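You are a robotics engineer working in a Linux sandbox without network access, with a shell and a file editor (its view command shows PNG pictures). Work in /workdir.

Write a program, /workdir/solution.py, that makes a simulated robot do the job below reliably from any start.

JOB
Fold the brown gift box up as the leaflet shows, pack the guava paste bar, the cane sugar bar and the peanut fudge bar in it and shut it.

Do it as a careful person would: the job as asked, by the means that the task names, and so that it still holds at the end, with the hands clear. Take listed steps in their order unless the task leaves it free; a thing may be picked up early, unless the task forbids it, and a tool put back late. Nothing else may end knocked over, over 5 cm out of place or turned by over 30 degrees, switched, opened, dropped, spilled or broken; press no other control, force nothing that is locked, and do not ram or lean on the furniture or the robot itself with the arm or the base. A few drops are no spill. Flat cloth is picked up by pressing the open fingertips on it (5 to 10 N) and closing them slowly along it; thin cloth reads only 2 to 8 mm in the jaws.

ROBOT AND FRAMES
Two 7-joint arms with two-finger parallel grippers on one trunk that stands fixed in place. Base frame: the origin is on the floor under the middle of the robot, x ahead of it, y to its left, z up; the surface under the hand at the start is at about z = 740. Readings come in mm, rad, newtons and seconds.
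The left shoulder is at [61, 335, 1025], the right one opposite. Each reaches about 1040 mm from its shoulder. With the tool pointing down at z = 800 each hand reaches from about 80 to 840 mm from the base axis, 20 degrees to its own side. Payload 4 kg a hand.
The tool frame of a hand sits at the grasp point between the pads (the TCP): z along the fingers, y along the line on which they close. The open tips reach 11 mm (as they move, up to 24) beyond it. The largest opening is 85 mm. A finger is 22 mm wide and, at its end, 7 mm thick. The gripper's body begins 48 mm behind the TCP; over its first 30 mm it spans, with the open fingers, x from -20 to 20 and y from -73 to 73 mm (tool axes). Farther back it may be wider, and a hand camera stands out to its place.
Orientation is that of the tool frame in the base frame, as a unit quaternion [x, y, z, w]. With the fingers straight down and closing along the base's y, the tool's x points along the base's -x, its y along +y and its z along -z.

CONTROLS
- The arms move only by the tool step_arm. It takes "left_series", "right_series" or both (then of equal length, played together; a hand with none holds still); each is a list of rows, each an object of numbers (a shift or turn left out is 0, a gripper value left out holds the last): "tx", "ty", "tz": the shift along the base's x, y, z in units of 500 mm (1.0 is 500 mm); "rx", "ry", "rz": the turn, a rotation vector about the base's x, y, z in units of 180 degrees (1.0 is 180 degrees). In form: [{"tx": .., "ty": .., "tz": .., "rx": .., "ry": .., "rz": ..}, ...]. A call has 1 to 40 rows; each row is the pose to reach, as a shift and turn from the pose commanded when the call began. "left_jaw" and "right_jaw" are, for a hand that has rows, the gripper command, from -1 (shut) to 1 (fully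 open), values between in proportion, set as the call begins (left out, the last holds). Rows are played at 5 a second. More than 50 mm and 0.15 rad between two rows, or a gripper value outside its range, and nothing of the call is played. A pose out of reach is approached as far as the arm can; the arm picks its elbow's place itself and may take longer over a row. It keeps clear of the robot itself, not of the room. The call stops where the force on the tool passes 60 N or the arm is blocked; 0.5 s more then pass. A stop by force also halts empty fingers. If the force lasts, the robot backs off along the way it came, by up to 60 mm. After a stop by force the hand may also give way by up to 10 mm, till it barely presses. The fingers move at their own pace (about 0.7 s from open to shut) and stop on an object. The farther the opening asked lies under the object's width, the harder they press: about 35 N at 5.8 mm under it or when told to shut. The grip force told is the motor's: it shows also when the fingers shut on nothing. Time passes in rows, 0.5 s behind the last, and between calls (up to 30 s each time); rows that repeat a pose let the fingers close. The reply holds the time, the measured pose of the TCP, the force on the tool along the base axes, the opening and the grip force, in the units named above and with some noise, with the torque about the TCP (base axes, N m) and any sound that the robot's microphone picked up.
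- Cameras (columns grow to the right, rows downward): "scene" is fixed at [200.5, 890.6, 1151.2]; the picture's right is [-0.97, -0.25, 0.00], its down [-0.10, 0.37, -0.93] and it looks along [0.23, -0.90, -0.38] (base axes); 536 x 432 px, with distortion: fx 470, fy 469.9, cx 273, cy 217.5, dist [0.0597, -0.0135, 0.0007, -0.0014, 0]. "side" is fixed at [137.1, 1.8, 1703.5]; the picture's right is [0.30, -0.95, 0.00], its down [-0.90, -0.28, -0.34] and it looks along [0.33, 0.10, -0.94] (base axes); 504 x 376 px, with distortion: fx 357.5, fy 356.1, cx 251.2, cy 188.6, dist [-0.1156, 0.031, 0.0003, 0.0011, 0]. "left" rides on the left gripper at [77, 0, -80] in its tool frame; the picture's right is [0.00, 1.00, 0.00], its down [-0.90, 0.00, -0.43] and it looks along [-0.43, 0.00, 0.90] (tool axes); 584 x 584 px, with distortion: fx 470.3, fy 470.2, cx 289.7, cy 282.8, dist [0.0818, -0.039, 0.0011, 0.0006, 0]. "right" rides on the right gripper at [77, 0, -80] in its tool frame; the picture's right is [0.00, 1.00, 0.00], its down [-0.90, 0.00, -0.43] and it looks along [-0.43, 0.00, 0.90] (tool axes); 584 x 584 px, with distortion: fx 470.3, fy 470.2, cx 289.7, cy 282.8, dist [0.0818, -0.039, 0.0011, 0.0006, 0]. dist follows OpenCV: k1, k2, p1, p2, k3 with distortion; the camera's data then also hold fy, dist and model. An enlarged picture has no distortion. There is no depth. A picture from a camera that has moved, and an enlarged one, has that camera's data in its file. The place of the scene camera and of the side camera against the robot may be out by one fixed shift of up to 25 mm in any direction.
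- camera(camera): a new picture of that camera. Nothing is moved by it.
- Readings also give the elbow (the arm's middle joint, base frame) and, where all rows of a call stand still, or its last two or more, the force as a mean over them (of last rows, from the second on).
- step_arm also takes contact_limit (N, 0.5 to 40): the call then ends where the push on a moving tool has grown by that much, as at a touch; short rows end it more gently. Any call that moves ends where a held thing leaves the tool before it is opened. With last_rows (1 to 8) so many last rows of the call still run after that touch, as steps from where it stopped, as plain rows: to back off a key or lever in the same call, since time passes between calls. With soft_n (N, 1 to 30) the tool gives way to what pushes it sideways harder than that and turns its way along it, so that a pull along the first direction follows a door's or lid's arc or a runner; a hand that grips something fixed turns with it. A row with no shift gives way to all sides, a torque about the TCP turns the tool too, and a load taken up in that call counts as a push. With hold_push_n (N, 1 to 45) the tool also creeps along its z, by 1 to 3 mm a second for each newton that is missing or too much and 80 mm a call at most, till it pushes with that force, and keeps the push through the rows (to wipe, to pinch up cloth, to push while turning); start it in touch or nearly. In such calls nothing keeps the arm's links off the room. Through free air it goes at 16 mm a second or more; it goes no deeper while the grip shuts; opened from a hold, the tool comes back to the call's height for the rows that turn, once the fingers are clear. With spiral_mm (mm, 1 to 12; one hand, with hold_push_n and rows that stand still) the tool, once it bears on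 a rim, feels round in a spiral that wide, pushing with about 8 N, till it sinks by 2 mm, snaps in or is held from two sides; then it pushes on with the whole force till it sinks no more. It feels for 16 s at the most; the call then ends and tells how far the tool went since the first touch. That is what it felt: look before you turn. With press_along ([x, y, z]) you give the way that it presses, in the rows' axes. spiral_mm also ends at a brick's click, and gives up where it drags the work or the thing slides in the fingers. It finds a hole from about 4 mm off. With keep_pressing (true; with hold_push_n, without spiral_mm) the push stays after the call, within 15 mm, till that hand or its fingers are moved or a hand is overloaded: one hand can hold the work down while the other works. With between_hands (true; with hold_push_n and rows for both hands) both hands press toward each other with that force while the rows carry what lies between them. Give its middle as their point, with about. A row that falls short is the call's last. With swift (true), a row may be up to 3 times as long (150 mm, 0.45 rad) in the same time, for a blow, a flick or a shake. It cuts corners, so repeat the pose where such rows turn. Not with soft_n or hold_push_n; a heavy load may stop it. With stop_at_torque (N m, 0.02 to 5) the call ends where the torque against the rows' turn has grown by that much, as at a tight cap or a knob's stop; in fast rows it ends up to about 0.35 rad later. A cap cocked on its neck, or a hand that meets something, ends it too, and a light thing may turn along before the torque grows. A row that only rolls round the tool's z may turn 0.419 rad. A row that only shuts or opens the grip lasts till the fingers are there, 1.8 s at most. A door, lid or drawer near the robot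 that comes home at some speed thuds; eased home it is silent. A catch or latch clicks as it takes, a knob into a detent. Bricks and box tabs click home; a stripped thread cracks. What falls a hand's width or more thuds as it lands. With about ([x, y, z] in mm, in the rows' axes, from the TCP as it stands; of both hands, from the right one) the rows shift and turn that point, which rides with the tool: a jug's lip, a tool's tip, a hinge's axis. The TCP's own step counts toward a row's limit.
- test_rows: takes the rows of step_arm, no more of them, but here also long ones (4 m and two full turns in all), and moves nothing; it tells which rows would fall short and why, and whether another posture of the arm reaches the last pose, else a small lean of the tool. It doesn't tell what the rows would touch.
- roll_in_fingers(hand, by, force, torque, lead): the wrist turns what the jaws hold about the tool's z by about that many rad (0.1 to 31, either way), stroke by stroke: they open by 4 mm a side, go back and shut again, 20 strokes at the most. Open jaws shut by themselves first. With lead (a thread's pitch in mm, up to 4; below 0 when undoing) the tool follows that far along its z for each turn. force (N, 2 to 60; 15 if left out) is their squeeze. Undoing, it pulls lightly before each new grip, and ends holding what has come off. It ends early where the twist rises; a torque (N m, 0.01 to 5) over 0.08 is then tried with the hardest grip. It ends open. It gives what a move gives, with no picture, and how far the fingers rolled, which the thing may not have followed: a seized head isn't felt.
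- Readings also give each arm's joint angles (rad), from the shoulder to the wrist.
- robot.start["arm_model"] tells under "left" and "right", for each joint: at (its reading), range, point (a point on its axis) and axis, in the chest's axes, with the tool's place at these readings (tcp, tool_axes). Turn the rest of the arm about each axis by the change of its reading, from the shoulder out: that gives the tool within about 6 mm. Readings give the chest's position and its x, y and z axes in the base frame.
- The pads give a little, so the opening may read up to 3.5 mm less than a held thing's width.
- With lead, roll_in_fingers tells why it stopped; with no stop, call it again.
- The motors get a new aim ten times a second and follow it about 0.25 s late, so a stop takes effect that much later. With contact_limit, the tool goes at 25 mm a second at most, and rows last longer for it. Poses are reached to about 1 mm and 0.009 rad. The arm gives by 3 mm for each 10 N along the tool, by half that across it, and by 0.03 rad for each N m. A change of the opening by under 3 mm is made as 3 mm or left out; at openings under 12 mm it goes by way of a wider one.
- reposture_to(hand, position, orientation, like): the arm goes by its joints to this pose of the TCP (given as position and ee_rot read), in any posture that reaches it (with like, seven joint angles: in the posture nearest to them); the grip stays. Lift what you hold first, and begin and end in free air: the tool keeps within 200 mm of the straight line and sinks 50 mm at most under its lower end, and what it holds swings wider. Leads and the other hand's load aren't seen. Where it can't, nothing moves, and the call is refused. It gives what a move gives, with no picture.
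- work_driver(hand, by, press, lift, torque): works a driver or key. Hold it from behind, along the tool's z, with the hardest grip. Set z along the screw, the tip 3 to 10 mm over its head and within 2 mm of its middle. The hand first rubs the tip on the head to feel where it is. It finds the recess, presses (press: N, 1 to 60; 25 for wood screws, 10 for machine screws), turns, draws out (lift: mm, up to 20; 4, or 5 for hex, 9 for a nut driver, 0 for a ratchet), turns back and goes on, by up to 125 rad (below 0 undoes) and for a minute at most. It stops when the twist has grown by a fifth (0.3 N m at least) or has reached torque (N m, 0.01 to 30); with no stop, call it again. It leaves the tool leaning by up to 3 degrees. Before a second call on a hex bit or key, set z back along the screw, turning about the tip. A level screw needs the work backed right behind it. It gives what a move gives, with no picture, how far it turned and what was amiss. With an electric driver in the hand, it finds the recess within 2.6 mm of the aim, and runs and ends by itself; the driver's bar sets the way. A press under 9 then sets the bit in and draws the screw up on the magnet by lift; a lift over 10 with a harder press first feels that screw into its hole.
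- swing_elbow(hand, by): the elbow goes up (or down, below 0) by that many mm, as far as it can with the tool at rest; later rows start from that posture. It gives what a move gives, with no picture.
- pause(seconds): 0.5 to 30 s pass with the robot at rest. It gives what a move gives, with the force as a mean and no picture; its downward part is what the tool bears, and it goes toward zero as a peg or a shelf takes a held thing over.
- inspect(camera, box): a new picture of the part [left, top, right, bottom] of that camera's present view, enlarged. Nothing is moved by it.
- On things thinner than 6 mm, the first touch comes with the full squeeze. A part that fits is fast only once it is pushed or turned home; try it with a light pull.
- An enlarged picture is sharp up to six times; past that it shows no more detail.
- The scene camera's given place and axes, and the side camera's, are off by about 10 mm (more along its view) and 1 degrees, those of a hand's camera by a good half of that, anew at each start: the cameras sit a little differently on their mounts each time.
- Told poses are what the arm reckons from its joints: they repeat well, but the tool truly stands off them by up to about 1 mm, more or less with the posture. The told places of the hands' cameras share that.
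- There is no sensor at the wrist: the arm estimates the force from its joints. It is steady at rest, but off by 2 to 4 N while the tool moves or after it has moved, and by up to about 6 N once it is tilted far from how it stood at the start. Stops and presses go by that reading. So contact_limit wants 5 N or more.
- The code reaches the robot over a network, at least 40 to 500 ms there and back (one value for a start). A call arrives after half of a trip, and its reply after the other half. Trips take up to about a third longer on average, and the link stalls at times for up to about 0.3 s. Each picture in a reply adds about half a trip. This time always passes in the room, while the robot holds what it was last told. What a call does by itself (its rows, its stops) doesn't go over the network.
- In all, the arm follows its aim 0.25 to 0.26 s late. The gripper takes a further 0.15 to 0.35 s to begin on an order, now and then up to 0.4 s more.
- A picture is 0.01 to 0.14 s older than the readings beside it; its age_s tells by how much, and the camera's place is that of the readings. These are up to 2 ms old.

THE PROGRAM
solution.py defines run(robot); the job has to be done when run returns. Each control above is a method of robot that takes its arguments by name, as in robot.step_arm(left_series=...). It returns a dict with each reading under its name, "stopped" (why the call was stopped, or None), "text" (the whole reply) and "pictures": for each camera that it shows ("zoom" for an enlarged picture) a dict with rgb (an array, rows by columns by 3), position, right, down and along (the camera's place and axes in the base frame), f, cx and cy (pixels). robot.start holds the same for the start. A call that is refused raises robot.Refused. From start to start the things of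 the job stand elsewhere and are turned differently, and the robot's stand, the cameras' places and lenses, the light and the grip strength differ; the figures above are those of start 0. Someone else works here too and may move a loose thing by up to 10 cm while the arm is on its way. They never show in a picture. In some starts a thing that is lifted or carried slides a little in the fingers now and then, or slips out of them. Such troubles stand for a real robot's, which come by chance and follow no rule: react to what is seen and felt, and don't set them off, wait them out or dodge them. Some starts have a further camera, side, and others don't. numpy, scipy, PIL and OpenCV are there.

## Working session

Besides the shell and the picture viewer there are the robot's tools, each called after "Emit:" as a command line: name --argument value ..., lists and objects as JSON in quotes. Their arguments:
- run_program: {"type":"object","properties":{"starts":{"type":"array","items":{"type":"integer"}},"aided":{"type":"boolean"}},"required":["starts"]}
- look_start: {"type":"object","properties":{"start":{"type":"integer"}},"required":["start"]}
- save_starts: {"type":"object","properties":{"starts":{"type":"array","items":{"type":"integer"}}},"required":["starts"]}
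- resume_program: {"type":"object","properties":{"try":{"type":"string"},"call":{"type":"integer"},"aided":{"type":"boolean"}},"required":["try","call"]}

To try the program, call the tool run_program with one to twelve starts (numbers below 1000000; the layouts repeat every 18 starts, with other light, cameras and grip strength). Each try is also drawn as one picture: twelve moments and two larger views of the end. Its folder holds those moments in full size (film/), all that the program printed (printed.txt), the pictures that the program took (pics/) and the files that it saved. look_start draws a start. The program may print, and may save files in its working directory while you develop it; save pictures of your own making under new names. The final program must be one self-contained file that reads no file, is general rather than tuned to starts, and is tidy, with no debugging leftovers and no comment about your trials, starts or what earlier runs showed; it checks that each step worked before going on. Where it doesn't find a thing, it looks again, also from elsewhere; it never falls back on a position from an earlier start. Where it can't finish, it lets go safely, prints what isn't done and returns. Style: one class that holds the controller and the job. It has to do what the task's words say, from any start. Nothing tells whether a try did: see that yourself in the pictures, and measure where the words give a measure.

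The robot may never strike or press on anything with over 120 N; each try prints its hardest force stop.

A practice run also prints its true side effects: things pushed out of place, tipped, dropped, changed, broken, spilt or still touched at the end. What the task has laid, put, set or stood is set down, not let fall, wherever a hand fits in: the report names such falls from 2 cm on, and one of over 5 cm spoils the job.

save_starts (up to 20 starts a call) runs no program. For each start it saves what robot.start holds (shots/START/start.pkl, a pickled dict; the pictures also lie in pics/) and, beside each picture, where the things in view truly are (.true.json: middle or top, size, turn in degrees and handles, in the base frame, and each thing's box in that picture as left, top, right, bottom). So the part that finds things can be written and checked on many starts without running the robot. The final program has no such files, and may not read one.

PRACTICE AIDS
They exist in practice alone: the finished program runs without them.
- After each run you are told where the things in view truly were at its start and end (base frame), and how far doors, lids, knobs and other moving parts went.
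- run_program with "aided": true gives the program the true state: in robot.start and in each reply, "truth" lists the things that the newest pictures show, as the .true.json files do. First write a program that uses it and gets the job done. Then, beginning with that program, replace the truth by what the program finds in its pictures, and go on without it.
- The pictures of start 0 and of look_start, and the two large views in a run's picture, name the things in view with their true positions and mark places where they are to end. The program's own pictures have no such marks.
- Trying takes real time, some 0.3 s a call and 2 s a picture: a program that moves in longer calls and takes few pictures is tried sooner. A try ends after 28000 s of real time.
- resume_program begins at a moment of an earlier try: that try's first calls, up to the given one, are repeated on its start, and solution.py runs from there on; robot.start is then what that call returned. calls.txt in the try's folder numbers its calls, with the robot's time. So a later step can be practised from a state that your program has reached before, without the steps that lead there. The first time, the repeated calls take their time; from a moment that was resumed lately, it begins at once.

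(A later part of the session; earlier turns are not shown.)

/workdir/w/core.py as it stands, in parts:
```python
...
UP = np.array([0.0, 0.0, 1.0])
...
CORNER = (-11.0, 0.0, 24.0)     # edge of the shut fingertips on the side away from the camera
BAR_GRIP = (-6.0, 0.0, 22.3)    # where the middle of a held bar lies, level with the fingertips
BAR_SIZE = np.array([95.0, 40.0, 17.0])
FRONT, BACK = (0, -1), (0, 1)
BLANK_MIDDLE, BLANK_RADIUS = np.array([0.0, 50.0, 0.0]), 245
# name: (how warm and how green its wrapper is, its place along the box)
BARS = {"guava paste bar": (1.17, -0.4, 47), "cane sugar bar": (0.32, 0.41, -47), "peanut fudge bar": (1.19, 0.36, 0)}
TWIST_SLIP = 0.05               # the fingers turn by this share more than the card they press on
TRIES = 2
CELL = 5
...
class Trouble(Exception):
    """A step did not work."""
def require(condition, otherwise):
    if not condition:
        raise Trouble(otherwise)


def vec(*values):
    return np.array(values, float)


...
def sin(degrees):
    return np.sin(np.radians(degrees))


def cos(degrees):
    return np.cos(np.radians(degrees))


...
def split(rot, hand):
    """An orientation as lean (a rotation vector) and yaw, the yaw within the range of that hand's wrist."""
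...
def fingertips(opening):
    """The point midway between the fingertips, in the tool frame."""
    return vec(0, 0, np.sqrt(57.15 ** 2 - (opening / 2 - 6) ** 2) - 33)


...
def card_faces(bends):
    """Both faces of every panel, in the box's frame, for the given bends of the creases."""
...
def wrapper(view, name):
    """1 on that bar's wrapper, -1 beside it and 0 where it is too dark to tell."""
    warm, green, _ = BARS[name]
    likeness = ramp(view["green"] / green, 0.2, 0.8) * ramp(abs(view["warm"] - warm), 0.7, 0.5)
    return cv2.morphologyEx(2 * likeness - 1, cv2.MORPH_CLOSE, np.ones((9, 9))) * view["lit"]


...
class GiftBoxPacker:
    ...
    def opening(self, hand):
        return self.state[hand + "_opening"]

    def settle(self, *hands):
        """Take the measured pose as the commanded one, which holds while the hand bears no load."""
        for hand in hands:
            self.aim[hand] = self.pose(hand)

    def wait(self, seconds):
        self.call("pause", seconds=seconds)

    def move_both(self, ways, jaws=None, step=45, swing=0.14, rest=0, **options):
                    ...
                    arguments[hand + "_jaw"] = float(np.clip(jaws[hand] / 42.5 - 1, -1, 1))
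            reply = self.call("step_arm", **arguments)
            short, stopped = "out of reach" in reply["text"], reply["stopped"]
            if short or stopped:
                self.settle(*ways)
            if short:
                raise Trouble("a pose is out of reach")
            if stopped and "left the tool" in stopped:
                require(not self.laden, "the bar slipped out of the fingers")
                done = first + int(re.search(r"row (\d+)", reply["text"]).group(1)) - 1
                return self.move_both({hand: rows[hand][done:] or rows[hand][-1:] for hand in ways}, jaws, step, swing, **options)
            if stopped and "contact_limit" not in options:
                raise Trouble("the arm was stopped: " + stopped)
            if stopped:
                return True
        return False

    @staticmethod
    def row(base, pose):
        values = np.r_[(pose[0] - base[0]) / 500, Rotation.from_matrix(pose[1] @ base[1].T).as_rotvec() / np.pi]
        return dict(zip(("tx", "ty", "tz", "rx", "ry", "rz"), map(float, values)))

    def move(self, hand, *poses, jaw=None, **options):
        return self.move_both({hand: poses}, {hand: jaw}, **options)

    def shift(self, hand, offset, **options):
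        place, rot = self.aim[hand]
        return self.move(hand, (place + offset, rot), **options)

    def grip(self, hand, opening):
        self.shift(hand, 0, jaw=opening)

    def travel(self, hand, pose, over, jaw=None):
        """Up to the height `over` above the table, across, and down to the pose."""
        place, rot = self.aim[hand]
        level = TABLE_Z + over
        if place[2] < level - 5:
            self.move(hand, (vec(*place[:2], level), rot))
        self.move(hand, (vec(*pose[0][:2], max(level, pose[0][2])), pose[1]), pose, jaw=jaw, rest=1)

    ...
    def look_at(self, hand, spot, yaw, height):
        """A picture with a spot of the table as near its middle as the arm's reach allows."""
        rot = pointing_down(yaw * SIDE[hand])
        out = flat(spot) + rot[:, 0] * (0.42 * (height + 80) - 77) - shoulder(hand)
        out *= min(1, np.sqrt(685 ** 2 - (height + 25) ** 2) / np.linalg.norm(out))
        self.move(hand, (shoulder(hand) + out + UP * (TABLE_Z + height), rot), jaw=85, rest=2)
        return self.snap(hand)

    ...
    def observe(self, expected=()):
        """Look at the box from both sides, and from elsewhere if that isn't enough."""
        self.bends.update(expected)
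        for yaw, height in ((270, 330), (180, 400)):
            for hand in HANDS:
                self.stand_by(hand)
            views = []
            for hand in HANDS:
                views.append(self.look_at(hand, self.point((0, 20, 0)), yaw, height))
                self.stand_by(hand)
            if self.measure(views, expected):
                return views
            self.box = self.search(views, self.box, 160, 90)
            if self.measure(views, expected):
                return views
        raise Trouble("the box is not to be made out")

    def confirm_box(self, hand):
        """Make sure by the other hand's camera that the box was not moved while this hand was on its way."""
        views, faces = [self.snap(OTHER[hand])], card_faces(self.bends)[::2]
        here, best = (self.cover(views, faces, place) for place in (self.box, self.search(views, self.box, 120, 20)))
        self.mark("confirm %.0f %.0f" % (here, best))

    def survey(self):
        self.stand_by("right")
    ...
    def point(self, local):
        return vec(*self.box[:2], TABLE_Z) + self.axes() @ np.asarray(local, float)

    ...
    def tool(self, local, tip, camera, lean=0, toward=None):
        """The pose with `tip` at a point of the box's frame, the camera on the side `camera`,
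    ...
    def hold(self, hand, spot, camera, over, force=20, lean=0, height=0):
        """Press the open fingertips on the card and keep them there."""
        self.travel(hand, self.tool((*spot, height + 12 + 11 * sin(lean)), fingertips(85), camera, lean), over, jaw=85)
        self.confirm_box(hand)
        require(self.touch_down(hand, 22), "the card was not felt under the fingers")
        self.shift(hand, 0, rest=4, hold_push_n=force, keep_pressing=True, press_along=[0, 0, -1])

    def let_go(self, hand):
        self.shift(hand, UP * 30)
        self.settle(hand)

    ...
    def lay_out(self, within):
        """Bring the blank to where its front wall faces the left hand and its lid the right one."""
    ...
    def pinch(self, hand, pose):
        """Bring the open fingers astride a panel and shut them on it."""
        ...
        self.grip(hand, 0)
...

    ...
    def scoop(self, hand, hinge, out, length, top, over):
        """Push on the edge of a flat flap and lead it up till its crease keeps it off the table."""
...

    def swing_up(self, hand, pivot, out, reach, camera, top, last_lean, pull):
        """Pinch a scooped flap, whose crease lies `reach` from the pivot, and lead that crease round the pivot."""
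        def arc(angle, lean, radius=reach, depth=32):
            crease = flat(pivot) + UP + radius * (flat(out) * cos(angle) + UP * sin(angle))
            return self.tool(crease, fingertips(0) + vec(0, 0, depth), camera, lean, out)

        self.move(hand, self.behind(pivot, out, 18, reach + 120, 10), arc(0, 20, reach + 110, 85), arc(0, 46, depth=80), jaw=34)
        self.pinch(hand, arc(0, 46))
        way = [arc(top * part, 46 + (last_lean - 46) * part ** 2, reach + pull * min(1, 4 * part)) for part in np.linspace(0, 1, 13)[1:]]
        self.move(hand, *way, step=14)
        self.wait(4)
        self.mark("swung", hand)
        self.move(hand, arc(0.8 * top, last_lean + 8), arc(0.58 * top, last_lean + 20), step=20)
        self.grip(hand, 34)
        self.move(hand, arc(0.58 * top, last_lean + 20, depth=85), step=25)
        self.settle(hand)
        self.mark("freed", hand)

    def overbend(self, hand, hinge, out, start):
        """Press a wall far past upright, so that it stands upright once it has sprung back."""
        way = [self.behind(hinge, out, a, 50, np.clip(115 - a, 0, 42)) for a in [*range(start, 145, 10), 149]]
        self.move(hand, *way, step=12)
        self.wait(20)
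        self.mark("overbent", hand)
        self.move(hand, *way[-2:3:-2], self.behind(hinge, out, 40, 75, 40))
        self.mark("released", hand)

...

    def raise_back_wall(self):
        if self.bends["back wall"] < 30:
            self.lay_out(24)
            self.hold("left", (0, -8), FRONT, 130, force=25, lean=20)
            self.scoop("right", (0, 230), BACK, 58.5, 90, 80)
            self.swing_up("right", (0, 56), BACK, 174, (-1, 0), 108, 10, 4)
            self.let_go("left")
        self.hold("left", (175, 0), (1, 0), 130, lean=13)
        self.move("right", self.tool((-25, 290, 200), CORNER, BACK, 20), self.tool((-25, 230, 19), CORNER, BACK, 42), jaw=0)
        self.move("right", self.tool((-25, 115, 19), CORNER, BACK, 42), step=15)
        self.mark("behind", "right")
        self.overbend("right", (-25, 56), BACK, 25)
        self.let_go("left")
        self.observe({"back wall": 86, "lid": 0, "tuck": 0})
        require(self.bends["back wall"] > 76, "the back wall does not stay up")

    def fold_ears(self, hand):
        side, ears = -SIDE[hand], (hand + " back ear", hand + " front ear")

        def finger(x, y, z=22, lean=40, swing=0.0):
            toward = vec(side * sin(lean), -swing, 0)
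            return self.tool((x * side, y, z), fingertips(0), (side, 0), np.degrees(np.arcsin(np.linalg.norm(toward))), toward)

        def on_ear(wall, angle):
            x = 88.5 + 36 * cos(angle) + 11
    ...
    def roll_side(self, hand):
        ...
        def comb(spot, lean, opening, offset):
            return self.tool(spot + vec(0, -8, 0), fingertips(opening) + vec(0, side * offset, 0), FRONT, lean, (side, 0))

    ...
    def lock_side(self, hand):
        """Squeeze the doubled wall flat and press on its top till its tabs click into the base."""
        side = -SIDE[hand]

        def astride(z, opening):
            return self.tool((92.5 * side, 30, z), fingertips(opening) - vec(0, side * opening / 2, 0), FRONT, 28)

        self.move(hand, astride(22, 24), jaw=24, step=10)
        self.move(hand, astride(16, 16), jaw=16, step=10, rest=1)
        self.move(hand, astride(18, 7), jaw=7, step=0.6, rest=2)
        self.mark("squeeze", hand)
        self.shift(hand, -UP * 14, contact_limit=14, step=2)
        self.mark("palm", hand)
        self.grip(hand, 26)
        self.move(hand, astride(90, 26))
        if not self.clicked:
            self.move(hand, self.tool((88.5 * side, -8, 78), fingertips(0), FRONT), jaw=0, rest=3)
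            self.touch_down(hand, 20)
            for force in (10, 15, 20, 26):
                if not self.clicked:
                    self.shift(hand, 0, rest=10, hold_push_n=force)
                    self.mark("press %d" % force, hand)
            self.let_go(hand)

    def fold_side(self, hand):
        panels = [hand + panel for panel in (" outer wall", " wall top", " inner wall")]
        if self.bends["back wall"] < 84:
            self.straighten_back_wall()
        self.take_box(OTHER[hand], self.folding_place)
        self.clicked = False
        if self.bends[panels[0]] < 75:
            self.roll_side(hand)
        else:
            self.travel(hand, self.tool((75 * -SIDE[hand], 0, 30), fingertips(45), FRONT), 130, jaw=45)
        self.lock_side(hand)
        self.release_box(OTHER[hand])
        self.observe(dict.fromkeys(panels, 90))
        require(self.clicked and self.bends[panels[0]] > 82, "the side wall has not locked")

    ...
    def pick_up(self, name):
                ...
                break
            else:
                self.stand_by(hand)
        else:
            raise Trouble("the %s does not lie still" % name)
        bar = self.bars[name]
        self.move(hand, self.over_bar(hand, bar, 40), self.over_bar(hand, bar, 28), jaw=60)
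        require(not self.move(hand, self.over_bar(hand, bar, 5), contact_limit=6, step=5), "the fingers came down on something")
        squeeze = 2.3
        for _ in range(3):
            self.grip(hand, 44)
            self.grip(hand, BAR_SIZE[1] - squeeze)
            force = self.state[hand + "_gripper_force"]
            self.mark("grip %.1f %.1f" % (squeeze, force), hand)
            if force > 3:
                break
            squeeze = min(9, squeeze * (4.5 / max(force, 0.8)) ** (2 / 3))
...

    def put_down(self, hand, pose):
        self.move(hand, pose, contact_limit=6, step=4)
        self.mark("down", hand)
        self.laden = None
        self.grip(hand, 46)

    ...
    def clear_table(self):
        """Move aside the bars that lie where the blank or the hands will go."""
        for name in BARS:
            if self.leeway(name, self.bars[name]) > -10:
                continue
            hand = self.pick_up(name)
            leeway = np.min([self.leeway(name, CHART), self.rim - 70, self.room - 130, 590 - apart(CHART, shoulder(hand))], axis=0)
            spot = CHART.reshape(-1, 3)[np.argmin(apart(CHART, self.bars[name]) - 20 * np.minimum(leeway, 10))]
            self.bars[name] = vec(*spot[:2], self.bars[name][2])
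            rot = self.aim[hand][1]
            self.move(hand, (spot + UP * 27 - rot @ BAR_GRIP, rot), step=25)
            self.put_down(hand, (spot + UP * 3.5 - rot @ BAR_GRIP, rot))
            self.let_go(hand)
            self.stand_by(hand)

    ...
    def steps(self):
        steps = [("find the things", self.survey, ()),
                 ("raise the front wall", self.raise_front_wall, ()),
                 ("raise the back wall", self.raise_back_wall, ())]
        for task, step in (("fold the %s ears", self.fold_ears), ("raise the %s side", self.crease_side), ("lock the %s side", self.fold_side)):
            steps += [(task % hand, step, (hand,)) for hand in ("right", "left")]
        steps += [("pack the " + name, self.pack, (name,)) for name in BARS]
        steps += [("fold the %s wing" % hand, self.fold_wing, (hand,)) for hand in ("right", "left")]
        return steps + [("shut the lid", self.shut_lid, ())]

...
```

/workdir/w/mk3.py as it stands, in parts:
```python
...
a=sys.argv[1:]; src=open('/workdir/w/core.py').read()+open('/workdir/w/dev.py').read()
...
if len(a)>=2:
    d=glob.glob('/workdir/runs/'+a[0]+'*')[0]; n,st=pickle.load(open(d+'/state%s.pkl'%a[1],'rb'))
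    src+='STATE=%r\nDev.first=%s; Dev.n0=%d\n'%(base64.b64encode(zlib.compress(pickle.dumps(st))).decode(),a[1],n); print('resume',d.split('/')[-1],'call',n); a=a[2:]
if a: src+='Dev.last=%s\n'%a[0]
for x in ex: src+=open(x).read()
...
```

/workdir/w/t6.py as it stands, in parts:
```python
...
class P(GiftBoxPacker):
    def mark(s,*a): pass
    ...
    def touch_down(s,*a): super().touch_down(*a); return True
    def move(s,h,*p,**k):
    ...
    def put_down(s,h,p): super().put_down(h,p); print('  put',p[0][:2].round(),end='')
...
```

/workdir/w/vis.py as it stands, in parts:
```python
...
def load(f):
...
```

```bash
cd /workdir && python3 - <<'EOF'
import json
def show(d,a,b,h):
    for e in map(json.loads,open('runs/'+d+'/log.jsonl')):
        if a<=e['n']<=b:
            r=e['r']; T=[t for t in r.get('truth') or [] if 'sugar' in t['name'] or 'peanut' in t['name']]
            print(e['n'],e['name'],len(e['k'].get(h+'_series',[])),round((e['k'].get(h+'_jaw',-2)+1)*42.5,1),r.get('time'),r.get(h+'_position'),r.get(h+'_opening'),r.get(h+'_gripper_force'),(r.get('stopped') or '')[:200],[(t['name'][:4],t['centre'],t['yaw'],t['tilt']) for t in T][:1])
show('047_start923',60,68,'left'); print(); show('047_start918',58,64,'right'); print(); show('047_start918',38,41,'left')
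EOF
```

```text
60 step_arm 5 -42.5 160.3 [549.3, 327.8, 767.4] 60.1 0.1  [('cane', [542.0, 323.0, 748.0], 22.0, 0)]
61 step_arm 1 44.0 161.7 [549.3, 327.8, 767.4] 44.0 0.2  [('cane', [542.0, 323.0, 748.0], 22.0, 0)]
62 step_arm 1 37.7 163.1 [549.2, 327.8, 767.4] 40.0 17.7  [('cane', [541.0, 324.0, 749.0], 22.0, 0)]
63 step_arm 1 -42.5 164.3 [549.5, 327.7, 789.5] 37.7 0.1 stopped in row 1 (left hand): the held thing left the tool; the commanded pose is now the measured one [('cane', [544.0, 325.0, 748.0], 23.0, 0)]
64 step_arm 13 -42.5 166.5 [549.3, 327.3, 779.5] 37.7 0.0 stopped in row 8 (left hand): the force on the tool changed by as much as was asked; the commanded pose now lies on the row's line, as far along as the tool got [('cane', [544.0, 325.0, 748.0], 23.0, 0)]
65 step_arm 1 57.7 167.7 [549.2, 327.3, 779.5] 57.5 0.0  [('cane', [544.0, 325.0, 748.0], 23.0, 0)]
66 step_arm 2 -42.5 168.7 [549.6, 327.0, 840.2] 57.5 0.0  [('cane', [544.0, 325.0, 748.0], 23.0, 0)]
67 step_arm 5 -42.5 170.3 [549.4, 327.9, 1040.0] 57.5 0.1  [('cane', [544.0, 325.0, 748.0], 23.0, 0)]
68 reposture_to 0 -42.5 173.5 [430.3, 420.2, 1059.9] 57.5 0.2  [('cane', [544.0, 325.0, 748.0], 23.0, 0)]

58 step_arm 2 60.0 189.4 [512.1, -206.3, 789.6] 60.5 0.0  [('cane', [518.0, 411.0, 748.0], 57.0, 0)]
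59 step_arm 5 -42.5 191.3 [512.1, -206.7, 767.0] 60.5 0.1  [('cane', [518.0, 411.0, 748.0], 57.0, 0)]
60 step_arm 1 44.0 193.0 [512.1, -206.8, 767.1] 44.0 0.1  [('cane', [518.0, 411.0, 748.0], 57.0, 0)]
61 step_arm 1 37.7 195.5 [512.1, -206.7, 766.9] 40.0 1.4 stopped in row 1 (right hand): the held thing left the tool; the commanded pose is now the measured one [('cane', [518.0, 411.0, 748.0], 57.0, 0)]
62 step_arm 1 37.7 196.7 [512.2, -206.7, 767.0] 37.5 0.0  [('cane', [518.0, 411.0, 748.0], 57.0, 0)]
63 step_arm 1 44.0 198.2 [512.2, -206.7, 767.0] 43.5 0.0  [('cane', [518.0, 411.0, 748.0], 57.0, 0)]
64 step_arm 1 32.7 200.6 [510.8, -206.5, 767.2] 35.2 10.7  [('cane', [518.0, 411.0, 748.0], 57.0, 0)]

38 reposture_to 0 -42.5 124.8 [429.7, 419.6, 1060.2] 85.2 0.1  [('cane', [454.0, 420.0, 748.0], 59.0, 0)]
39 step_arm 30 85.0 134.2 [453.6, 414.4, 801.8] 85.2 0.1  [('cane', [497.0, 388.0, 748.0], 56.0, 0)]
40 camera 0 -42.5 None None None None  [('cane', [497.0, 388.0, 748.0], 56.0, 0)]
41 step_arm 6 -42.5 137.1 [452.9, 415.0, 1039.7] 85.2 0.1  [('cane', [497.0, 388.0, 748.0], 56.0, 0)]
```

```bash
cd /workdir && python3 - <<'EOF'
import json,glob,collections
S=collections.defaultdict(set)
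for f in glob.glob('shots/*/pics/*.true.json'):
    for t in json.load(open(f))['things']:
        if 'bar' in t['name']: S[t['name']].add(tuple(t['size']))
print(dict(S))
for d in ('047_start918','047_start919','047_start920','047_start923','046_start916','046_start909'):
    L=[json.loads(l) for l in open('runs/'+d+'/log.jsonl')]
    out=[]
    for e in L:
        j=e['k'].get('right_jaw')
        if j is not None and 30<(j+1)*42.5<39 and (j+1)*42.5 not in(34,36,38,32) and abs((j+1)*42.5-round((j+1)*42.5))>.01:
            r=e['r']; T=[t for t in r.get('truth') or [] if 'peanut' in t['name']]
            out.append((e['n'],round((j+1)*42.5,1),r['right_opening'],r['right_gripper_force'],bool(r['stopped']),T and T[0]['centre']))
    print(d[-3:],out)
EOF
```

```text
{'guava paste bar': {(95.0, 40.0, 17.0)}, 'cane sugar bar': {(95.0, 40.0, 17.0)}, 'peanut fudge bar': {(95.0, 40.0, 17.0)}}
918 [(61, 37.7, 40.0, 1.4, True, [509.0, -203.0, 748.0]), (62, 37.7, 37.5, 0.0, False, [509.0, -203.0, 748.0]), (64, 32.7, 35.2, 10.7, False, [508.0, -203.0, 749.0])]
919 [(72, 37.7, 44.0, 1.7, True, [556.0, -178.0, 750.0]), (73, 37.7, 38.5, 1.0, False, [556.0, -178.0, 750.0]), (75, 33.7, 36.3, 13.1, False, [556.0, -178.0, 750.0])]
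920 [(60, 37.7, 38.3, 10.7, True, [669.0, -148.0, 749.0]), (61, 37.7, 38.9, 5.4, False, [670.0, -147.0, 748.0])]
923 [(98, 37.7, 38.8, 4.0, False, [516.0, -332.0, 749.0])]
916 [(380, 37.5, 38.3, 6.0, False, [340.0, -437.0, 749.0])]
909 [(69, 37.5, 38.8, 3.7, False, [628.0, -315.0, 749.0]), (447, 37.5, 38.8, 4.3, False, [629.0, -430.0, 749.0])]
```

```bash
cd /workdir/w && cat > p3.py <<'EOF'
s=open('core.py').read()
def rep(a,b,n=1):
    global s
    assert s.count(a)==n,(a,s.count(a))
    s=s.replace(a,b)
def between(a,b,new):
    global s
    i=s.index(a); j=s.index(b,i); s=s[:i]+new+s[j:]
rep('''# name: (how warm and how green its wrapper is, its place along the box)
BARS = {"guava paste bar": (1.17, -0.4, 47), "cane sugar bar": (0.32, 0.41, -47), "peanut fudge bar": (1.19, 0.36, 0)}''',
'''# name: (how warm and how green its wrapper is, its place along the box, the mm of squeeze that hold it without a dent)
BARS = {"guava paste bar": (1.17, -0.4, 47, 7.3), "cane sugar bar": (0.32, 0.41, -47, 2.0), "peanut fudge bar": (1.19, 0.36, 0, 2.6)}''')
rep('warm, green, _ = BARS[name]','warm, green = BARS[name][:2]')
rep('TWIST_SLIP = 0.05 ','TWIST_SLIP = 0.14 ')
rep('TRIES = 2','TRIES = 3')
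rep('''                require(not self.laden, "the bar slipped out of the fingers")
''','''                self.check_load()
''')
rep('''    @staticmethod
    def row(base, pose):''','''    def check_load(self):
        if self.laden and not (self.state[self.laden + "_gripper_force"] > 1.5 and self.opening(self.laden) > 28):
            self.laden = None
            raise Trouble("the bar is not in the fingers")

    @staticmethod
    def row(base, pose):''')
rep('''        self.bends.update(expected)
        for yaw, height in''','''        self.bends.update(expected)
        corners = np.vstack(card_faces(self.bends))
        for yaw, height in''')
rep('self.look_at(hand, self.point((0, 20, 0)), yaw, height)','self.look_at(hand, self.point((corners.min(axis=0) + corners.max(axis=0)) / 2), yaw, height)')
rep('''        self.mark("confirm %.0f %.0f" % (here, best))
''','''        self.mark("confirm %.0f %.0f" % (here, best))
        require(here > 0.88 * best - 300, "the box has been moved")
''')
between('    def raise_back_wall(self):','    def fold_ears(self, hand):','''    def lift_tuck(self):
        self.lay_out(24)
        self.hold("left", (0, -8), FRONT, 130, force=25, lean=20)
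        self.scoop("right", (0, 230), BACK, 58.5, 90, 80)
        self.let_go("left")
        self.observe({"tuck": 45})
        require(self.bends["tuck"] > 25, "the tuck flap does not stay up")

    def lift_lid(self):
        """Pinch the tuck flap and swing it over, keeping the lid taut, so that only the back wall's lower crease bends."""
        def arc(angle, lean, radius=174, depth=32):
            crease = vec(0, 56 + radius * cos(angle), 1 + radius * sin(angle))
            return self.tool(crease, fingertips(0) + vec(0, 0, depth), (-1, 0), lean, BACK)

        self.hold("left", (0, -8), FRONT, 130, force=25, lean=20)
        self.travel("right", arc(0, 46, depth=95), 130, jaw=34)
        self.pinch("right", arc(0, 46))
        self.move("right", *[arc(108 * part, 46 - 36 * part ** 2, 174 + min(3, 12 * part)) for part in np.linspace(0, 1, 13)[1:]], step=14)
        self.wait(4)
        self.mark("swung", "right")
        self.move("right", arc(97, 14, 177), arc(86, 18, 177), arc(74, 24, 176), arc(63, 30, 176), step=20)
        self.grip("right", 34)
        self.move("right", arc(63, 30, depth=85), step=25)
        self.settle("right")
        self.mark("freed", "right")
        self.let_go("left")
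        self.observe({"back wall": 51, "lid": 0, "tuck": 0})
        require(self.bends["back wall"] > 35, "the lid does not stay up")

    def raise_back_wall(self):
        self.hold("left", (175, 0), (1, 0), 260, lean=13)
        self.travel("right", self.tool((-25, 290, 200), CORNER, BACK, 20), 260, jaw=0)
        self.move("right", self.tool((-25, 230, 19), CORNER, BACK, 42))
        self.move("right", self.tool((-25, 115, 19), CORNER, BACK, 42), step=15)
        self.mark("behind", "right")
        self.overbend("right", (-25, 56), BACK, 25)
        self.let_go("left")
        self.observe({"back wall": 86, "lid": 0})
        require(self.bends["back wall"] > 76, "the back wall does not stay up")

''')
between('    def swing_up(self','    def overbend(self','')
rep('''                 ("raise the back wall", self.raise_back_wall, ())]''','''                 ("lift the tuck flap", self.lift_tuck, ()),
                 ("lift the lid", self.lift_lid, ()),
                 ("raise the back wall", self.raise_back_wall, ())]''')
rep('return self.tool(spot + vec(0, -8, 0), fingertips(opening)','return self.tool(spot + vec(0, -17, 0), fingertips(opening)')
between('        self.move(hand, astride(18, 7), jaw=7','    def fold_side(self','''        self.move(hand, astride(18, 3), jaw=3, rest=8)
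        self.mark("squeeze %.1f %.1f" % (self.opening(hand), self.state[hand + "_gripper_force"]), hand)
        self.grip(hand, 26)
        self.move(hand, astride(90, 26))
        self.mark("free", hand)
        if not self.clicked:
            self.move(hand, self.tool((88.5 * side, -8, 78), fingertips(0), FRONT), jaw=0, rest=6)
            self.touch_down(hand, 16)
            self.mark("touch", hand)
            for force in (10, 16, 24):
                if not self.clicked:
                    self.shift(hand, 0, rest=10, hold_push_n=force)
                    self.mark("press %d" % force, hand)
            self.let_go(hand)

''')
between('        squeeze = 2.3','    def put_down(self','''        for squeeze in BARS[name][3] * vec(1, 1.25, 1.5):
            self.shift(hand, 0, jaw=BAR_SIZE[1] - squeeze, rest=5)
            self.mark("grip %.1f %.1f" % (squeeze, self.state[hand + "_gripper_force"]), hand)
            if self.state[hand + "_gripper_force"] > 2.8:
                self.laden = hand
                self.shift(hand, UP * 22)
                self.mark("bar %.1f" % self.state[hand + "_gripper_force"], hand)
                self.check_load()
                return hand
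            self.grip(hand, 60)
        raise Trouble("the %s is not between the fingers" % name)

''')
rep('''        self.move(hand, pose, contact_limit=6, step=4)
''','''        self.check_load()
        self.mark("carried", hand)
        self.move(hand, pose, contact_limit=6, step=4)
''')
rep('''            self.bars[name] = vec(*spot[:2], self.bars[name][2])
            rot = self.aim[hand][1]
            self.move(hand, (spot + UP * 27 - rot @ BAR_GRIP, rot), step=25)
            self.put_down(hand, (spot + UP * 3.5 - rot @ BAR_GRIP, rot))
''','''            rot = self.aim[hand][1]
            self.move(hand, (spot + UP * 27 - rot @ BAR_GRIP, rot), step=25)
            self.put_down(hand, (spot + UP * 3.5 - rot @ BAR_GRIP, rot))
            self.bars[name] = vec(*spot[:2], self.bars[name][2])
''')
open('core.py','w').write(s)
EOF
python3 p3.py && python3 t6.py all 912 917 909 2>&1 | grep -i "^9\|lift\|back wall\|lock\|error\|File" | cut -c1-170; python3 - <<'EOF'
import pickle
print(pickle.load(open('/workdir/runs/047_start923/state7.pkl','rb'))[0])
EOF
```

```text
912 [ 428.   60. -180.]  put [501. 428.]  put [ 585. -264.]  drag to [ 428.   60. -180.]  put [426. -41.]  put [426.  41.]  put [426.  -0.]
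lift the tuck flap margin 0.42(r4) elbow 1239 clear (307, 'grip', 'grip') arms 339 wristX 428..430
lift the lid margin 0.45(r4) elbow 1272 clear (123, 'wrist', 'grip') arms 164 wristX 428..430
raise the back wall margin 0.18(l4) elbow 1271 clear (182, 'fore', 'fore') arms 182 wristX 181..453
lock the right side margin -0.32(r7) elbow 1161 clear (127, 'grip', 'cam') arms 128 wristX 304..659
lock the left side margin -0.32(l7) elbow 1162 clear (126, 'cam', 'grip') arms 128 wristX 303..436
917 [ 428.   60. -180.]  put [335. 397.]  put [576. 343.]  put [ 305. -358.]  drag to [ 402.   51. -146.]  drag to [ 428.   60. -180.]  put [426. -41.]  put [426.  41.]  
lift the tuck flap margin 0.42(r4) elbow 1239 clear (307, 'grip', 'grip') arms 339 wristX 428..430
lift the lid margin 0.45(r4) elbow 1272 clear (123, 'wrist', 'grip') arms 164 wristX 428..430
raise the back wall margin 0.18(l4) elbow 1271 clear (182, 'fore', 'fore') arms 182 wristX 181..453
lock the right side margin -0.32(r7) elbow 1161 clear (127, 'grip', 'cam') arms 128 wristX 304..659
lock the left side margin -0.32(l7) elbow 1162 clear (126, 'cam', 'grip') arms 128 wristX 303..436
909 [ 623.   60. -180.]  put [493. 424.]  put [631. 449.]  put [ 636. -430.]  drag to [ 623.   60. -180.]  put [546. -41.]  put [546.  41.]  put [546.  -0.]
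lift the tuck flap margin 0.36(r6) elbow 1207 clear (307, 'grip', 'grip') arms 339 wristX 515..623
lift the lid margin 0.36(r6) elbow 1202 clear (123, 'wrist', 'grip') arms 164 wristX 522..623
raise the back wall margin 0.36(l6) elbow 1183 clear (185, 'fore', 'fore') arms 185 wristX 376..648
lock the right side margin -0.09(r7) elbow 1092 clear (127, 'grip', 'cam') arms 128 wristX 424..779
lock the left side margin -0.09(l7) elbow 1097 clear (126, 'cam', 'grip') arms 128 wristX 423..556
305
```

```bash
cd /workdir && python3 - <<'EOF'
s=open('w/mk3.py').read()
s=s.replace("'/state%s.pkl'%a[1]","'/state%s.pkl'%a[1].split(':')[0]").replace(".decode(),a[1],n)",".decode(),a[1].split(':')[-1],n)")
open('w/mk3.py','w').write(s)
EOF
python3 w/mk3.py 047_start923 7:9 10; head -5 runs/047_start923/calls.txt; grep -c . runs/047_start923/calls.txt; grep "^ *30[4-6]" runs/047_start923/calls.txt | cut -c1-120
```

```text
resume 047_start923 call 305
1 1.0 s step_arm
2 12.8 s reposture_to
3 13.6 s step_arm
4 25.7 s reposture_to
5 27.1 s step_arm
498
304 799.5 s camera
305 802.8 s reposture_to
306 807.3 s step_arm
```

Emit:
resume_program --try "047_start923" --call 305 --aided true

```text
start 923: the program ran to its end; ended at 1032 s after 93 calls; force stops 0; side effects: none; picture: runs/048_start923/film.png
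truly, at the start (base frame, mm): brown gift box middle [488.0, 0.0, 741.0], turned -43.0 degrees; guava paste bar middle [419.0, 267.0, 748.0], turned 111.0 degrees; brown gift box inside top [491.0, 3.0, 742.0], turned -43.0 degrees; cane sugar bar middle [542.0, 323.0, 748.0], turned 22.0 degrees; peanut fudge bar middle [517.0, -332.0, 748.0], turned -168.0 degrees; brown gift box right front ear middle [511.0, -140.0, 741.0], turned to -0.0 degrees (shut 90.0, open 0.0); brown gift box right outer wall middle [577.0, -84.0, 741.0], turned to -0.0 degrees (shut 90.0, open 0.0); brown gift box right wall top middle [602.0, -108.0, 741.0], turned to 0.0 degrees (shut 90.0, open 0.0); brown gift box right inner wall middle [627.0, -131.0, 741.0], turned to 0.0 degrees (shut 90.0, open 0.0); brown gift box front wall middle [428.0, -64.0, 741.0], turned to 0.0 degrees (shut 90.0, open 0.0); brown gift box left lid wing middle [531.0, 201.0, 741.0], turned to 0.0 degrees (shut 90.0, open 0.0); brown gift box left back ear middle [465.0, 141.0, 741.0], turned to 0.0 degrees (shut 90.0, open 0.0); brown gift box right back ear middle [629.0, -15.0, 741.0], turned to 0.0 degrees (shut 90.0, open 0.0); brown gift box lid middle [608.0, 127.0, 741.0], turned to -0.0 degrees (shut 90.0, open 0.0); brown gift box back wall middle [548.0, 64.0, 741.0], turned to -0.0 degrees (shut 90.0, open 0.0); brown gift box left wall top middle [373.0, 108.0, 741.0], turned to 0.0 degrees (shut 90.0, open 0.0)
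truly, at the end (base frame, mm): brown gift box middle [430.0, -1.0, 741.0], turned -90.0 degrees; guava paste bar middle [350.0, 417.0, 748.0], turned 111.0 degrees; brown gift box inside top [434.0, -1.0, 742.0], turned -90.0 degrees; cane sugar bar middle [598.0, 344.0, 748.0], turned 23.0 degrees; peanut fudge bar middle [585.0, -365.0, 748.0], turned -168.0 degrees; brown gift box right lid wing middle [488.0, -107.0, 861.0], turned to 0.1 degrees (shut 90.0, open 0.0); brown gift box left lid wing middle [488.0, 106.0, 861.0], turned to 0.1 degrees (shut 90.0, open 0.0); brown gift box right wall top middle [430.0, -89.0, 805.0], turned to 88.6 degrees (shut 90.0, open 0.0); brown gift box left wall top middle [431.0, 88.0, 805.0], turned to 88.8 degrees (shut 90.0, open 0.0); brown gift box right outer wall middle [430.0, -92.0, 773.0], turned to 89.6 degrees (shut 90.0, open 0.0); brown gift box left outer wall middle [431.0, 90.0, 773.0], turned to 89.6 degrees (shut 90.0, open 0.0); brown gift box tuck flap middle [491.0, -1.0, 944.0], turned to -2.8 degrees (shut 90.0, open 0.0); brown gift box right inner wall middle [430.0, -87.0, 774.0], turned to 90.8 degrees (shut 90.0, open 0.0); brown gift box right back ear middle [462.0, -89.0, 772.0], turned to 89.5 degrees (shut 90.0, open 0.0); brown gift box right front ear middle [399.0, -89.0, 771.0], turned to 89.5 degrees (shut 90.0, open 0.0); brown gift box left inner wall middle [431.0, 85.0, 774.0], turned to 90.6 degrees (shut 90.0, open 0.0)
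truly, parts that move: brown gift box right front ear turns from 90 (shut) to 0 (open) degrees: -0 at the start, -12.5 to 154.8 on the way, 89.5 at the end; brown gift box right outer wall turns from 90 (shut) to 0 (open) degrees: -0 at the start, -0 to 90.4 on the way, 89.6 at the end; brown gift box right wall top turns from 90 (shut) to 0 (open) degrees: 0 at the start, -0.3 to 103.7 on the way, 88.6 at the end; brown gift box right inner wall turns from 90 (shut) to 0 (open) degrees: 0 at the start, 0 to 106 on the way, 90.8 at the end; brown gift box front wall turns from 90 (shut) to 0 (open) degrees: 0 at the start, 0 to 146.9 on the way, 89.8 at the end; brown gift box left lid wing turns from 90 (shut) to 0 (open) degrees: 0 at the start, 0 to 0.1 on the way, 0.1 at the end; brown gift box left back ear turns from 90 (shut) to 0 (open) degrees: 0 at the start, -14.8 to 152 on the way, 89.5 at the end; brown gift box right back ear turns from 90 (shut) to 0 (open) degrees: 0 at the start, -14.8 to 154.5 on the way, 89.5 at the end
The box is folded, packed and shut.
END bw=89 fw=90 lbe=90 lfe=90 liw=91 low=90 lwt=89 lw=0 lid=-0 rbe=90 rfe=90 riw=91 row=90 rwt=89 rw=0 tuck=-3 guav[-417,-84,8] cane[-346,165,8] pean[364,158,8]
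```

```bash
cd /workdir && grep -v "\] fit\|^     err\|^     at\|confirm\|pinched\|behind" runs/048_start923/marks.txt | cut -c1-140; cp w/core.py w/core_v5.py
```

```text
== 9 fold_side right call 305 t803
[313] wall [25,54,50] f[-2,5,1] o0 box+1-1+1/+0 t1 bw=92 fw=91
[314] wall [199,130,129] f[-2,2,2] o0 box+1-0+0/+0 bw=88 fw=90
[336] comb [170,-6,84] f[2,2,-2] o0 box+1-0+0/+0 riw=3 row=50 rwt=3
[338] comb [77,-5,70] f[3,2,-1] o62 box+1-0+0/+0 riw=14 row=90 rwt=30
[339] squeeze [66,-6,59] f[2,1,-1] o62 box+1+1+0/+0 riw=13 rwt=55
[340] squeeze [65,-5,50] f[1,2,0] o59 box+1-0+0/+0 riw=11 rwt=75
[341] squeeze [67,-5,39] f[1,2,0] o50 box+1+1+0/+0 rwt=97
[342] squeeze [73,-5,33] f[3,1,4] o39 box+0+1+0/+0 riw=26 rwt=103
[343] squeeze [77,-5,20] f[0,1,4] o32 box+1-0+0/+0 riw=46
[346] squeeze 6.4 8.9 [91,40,24] f[-1,0,2] o6 box+1-0+0/+0 rbe=90 rfe=90 riw=106 rwt=74
[348] free [79,41,95] f[-1,-1,0] o26 box+1-0+0/+0 riw=95 rwt=84
[350] touch [88,4,66] f[-2,0,1] o0 box+1-0+0/+0 riw=91 rwt=89 heard: click,click
== 10 fold_side left call 363 t942
[371] comb [-170,-6,85] f[-2,0,-2] o0 box+1-0+0/+0 liw=3 low=49 lwt=3
[373] comb [-78,-6,70] f[-3,1,1] o62 box+1-0+0/+0 lfe=90 liw=14 low=90 lwt=29
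[374] squeeze [-66,-6,59] f[-4,0,0] o62 box+1-0+0/+0 liw=13 lwt=54
[375] squeeze [-66,-6,49] f[-2,1,0] o58 box+1-0+0/+0 lwt=75
[376] squeeze [-67,-7,40] f[-1,1,0] o52 box+1-0+0/+0 liw=10 lwt=97
[377] squeeze [-72,-6,33] f[0,1,1] o42 box+1-0+0/+0 liw=25 lwt=103
[378] squeeze [-76,-6,20] f[0,0,1] o33 box+1-0+0/+0 liw=46
[381] squeeze 6.4 8.7 [-90,39,26] f[2,-1,4] o6 box-1+0+0/+0 liw=106 lwt=75
[383] free [-80,39,96] f[-2,0,-1] o26 box+1+1+0/+0 liw=95 lwt=84
[385] touch [-88,3,66] f[0,0,2] o0 box+1-0+0/+0 liw=91 lwt=89 heard: click,click
END bw=89 fw=90 lbe=90 lfe=90 liw=91 low=90 lwt=89 lw=0 lid=-0 rbe=90 rfe=90 riw=91 row=90 rwt=89 rw=0 tuck=-3 guav[-417,-84,8] cane[-346,16
```

```bash
cd /workdir && python3 - <<'EOF'
s=open('w/core.py').read()
a='''        self.mark("squeeze %.1f %.1f" % (self.opening(hand), self.state[hand + "_gripper_force"]), hand)
'''
assert a in s
s=s.replace(a,a+'''        if self.opening(hand) > 7:
            self.grip(hand, 0)
            self.mark("harder %.1f %.1f" % (self.opening(hand), self.state[hand + "_gripper_force"]), hand)
''')
open('w/core.py','w').write(s)
EOF
python3 w/mk3.py
```

```text
(no output)
```

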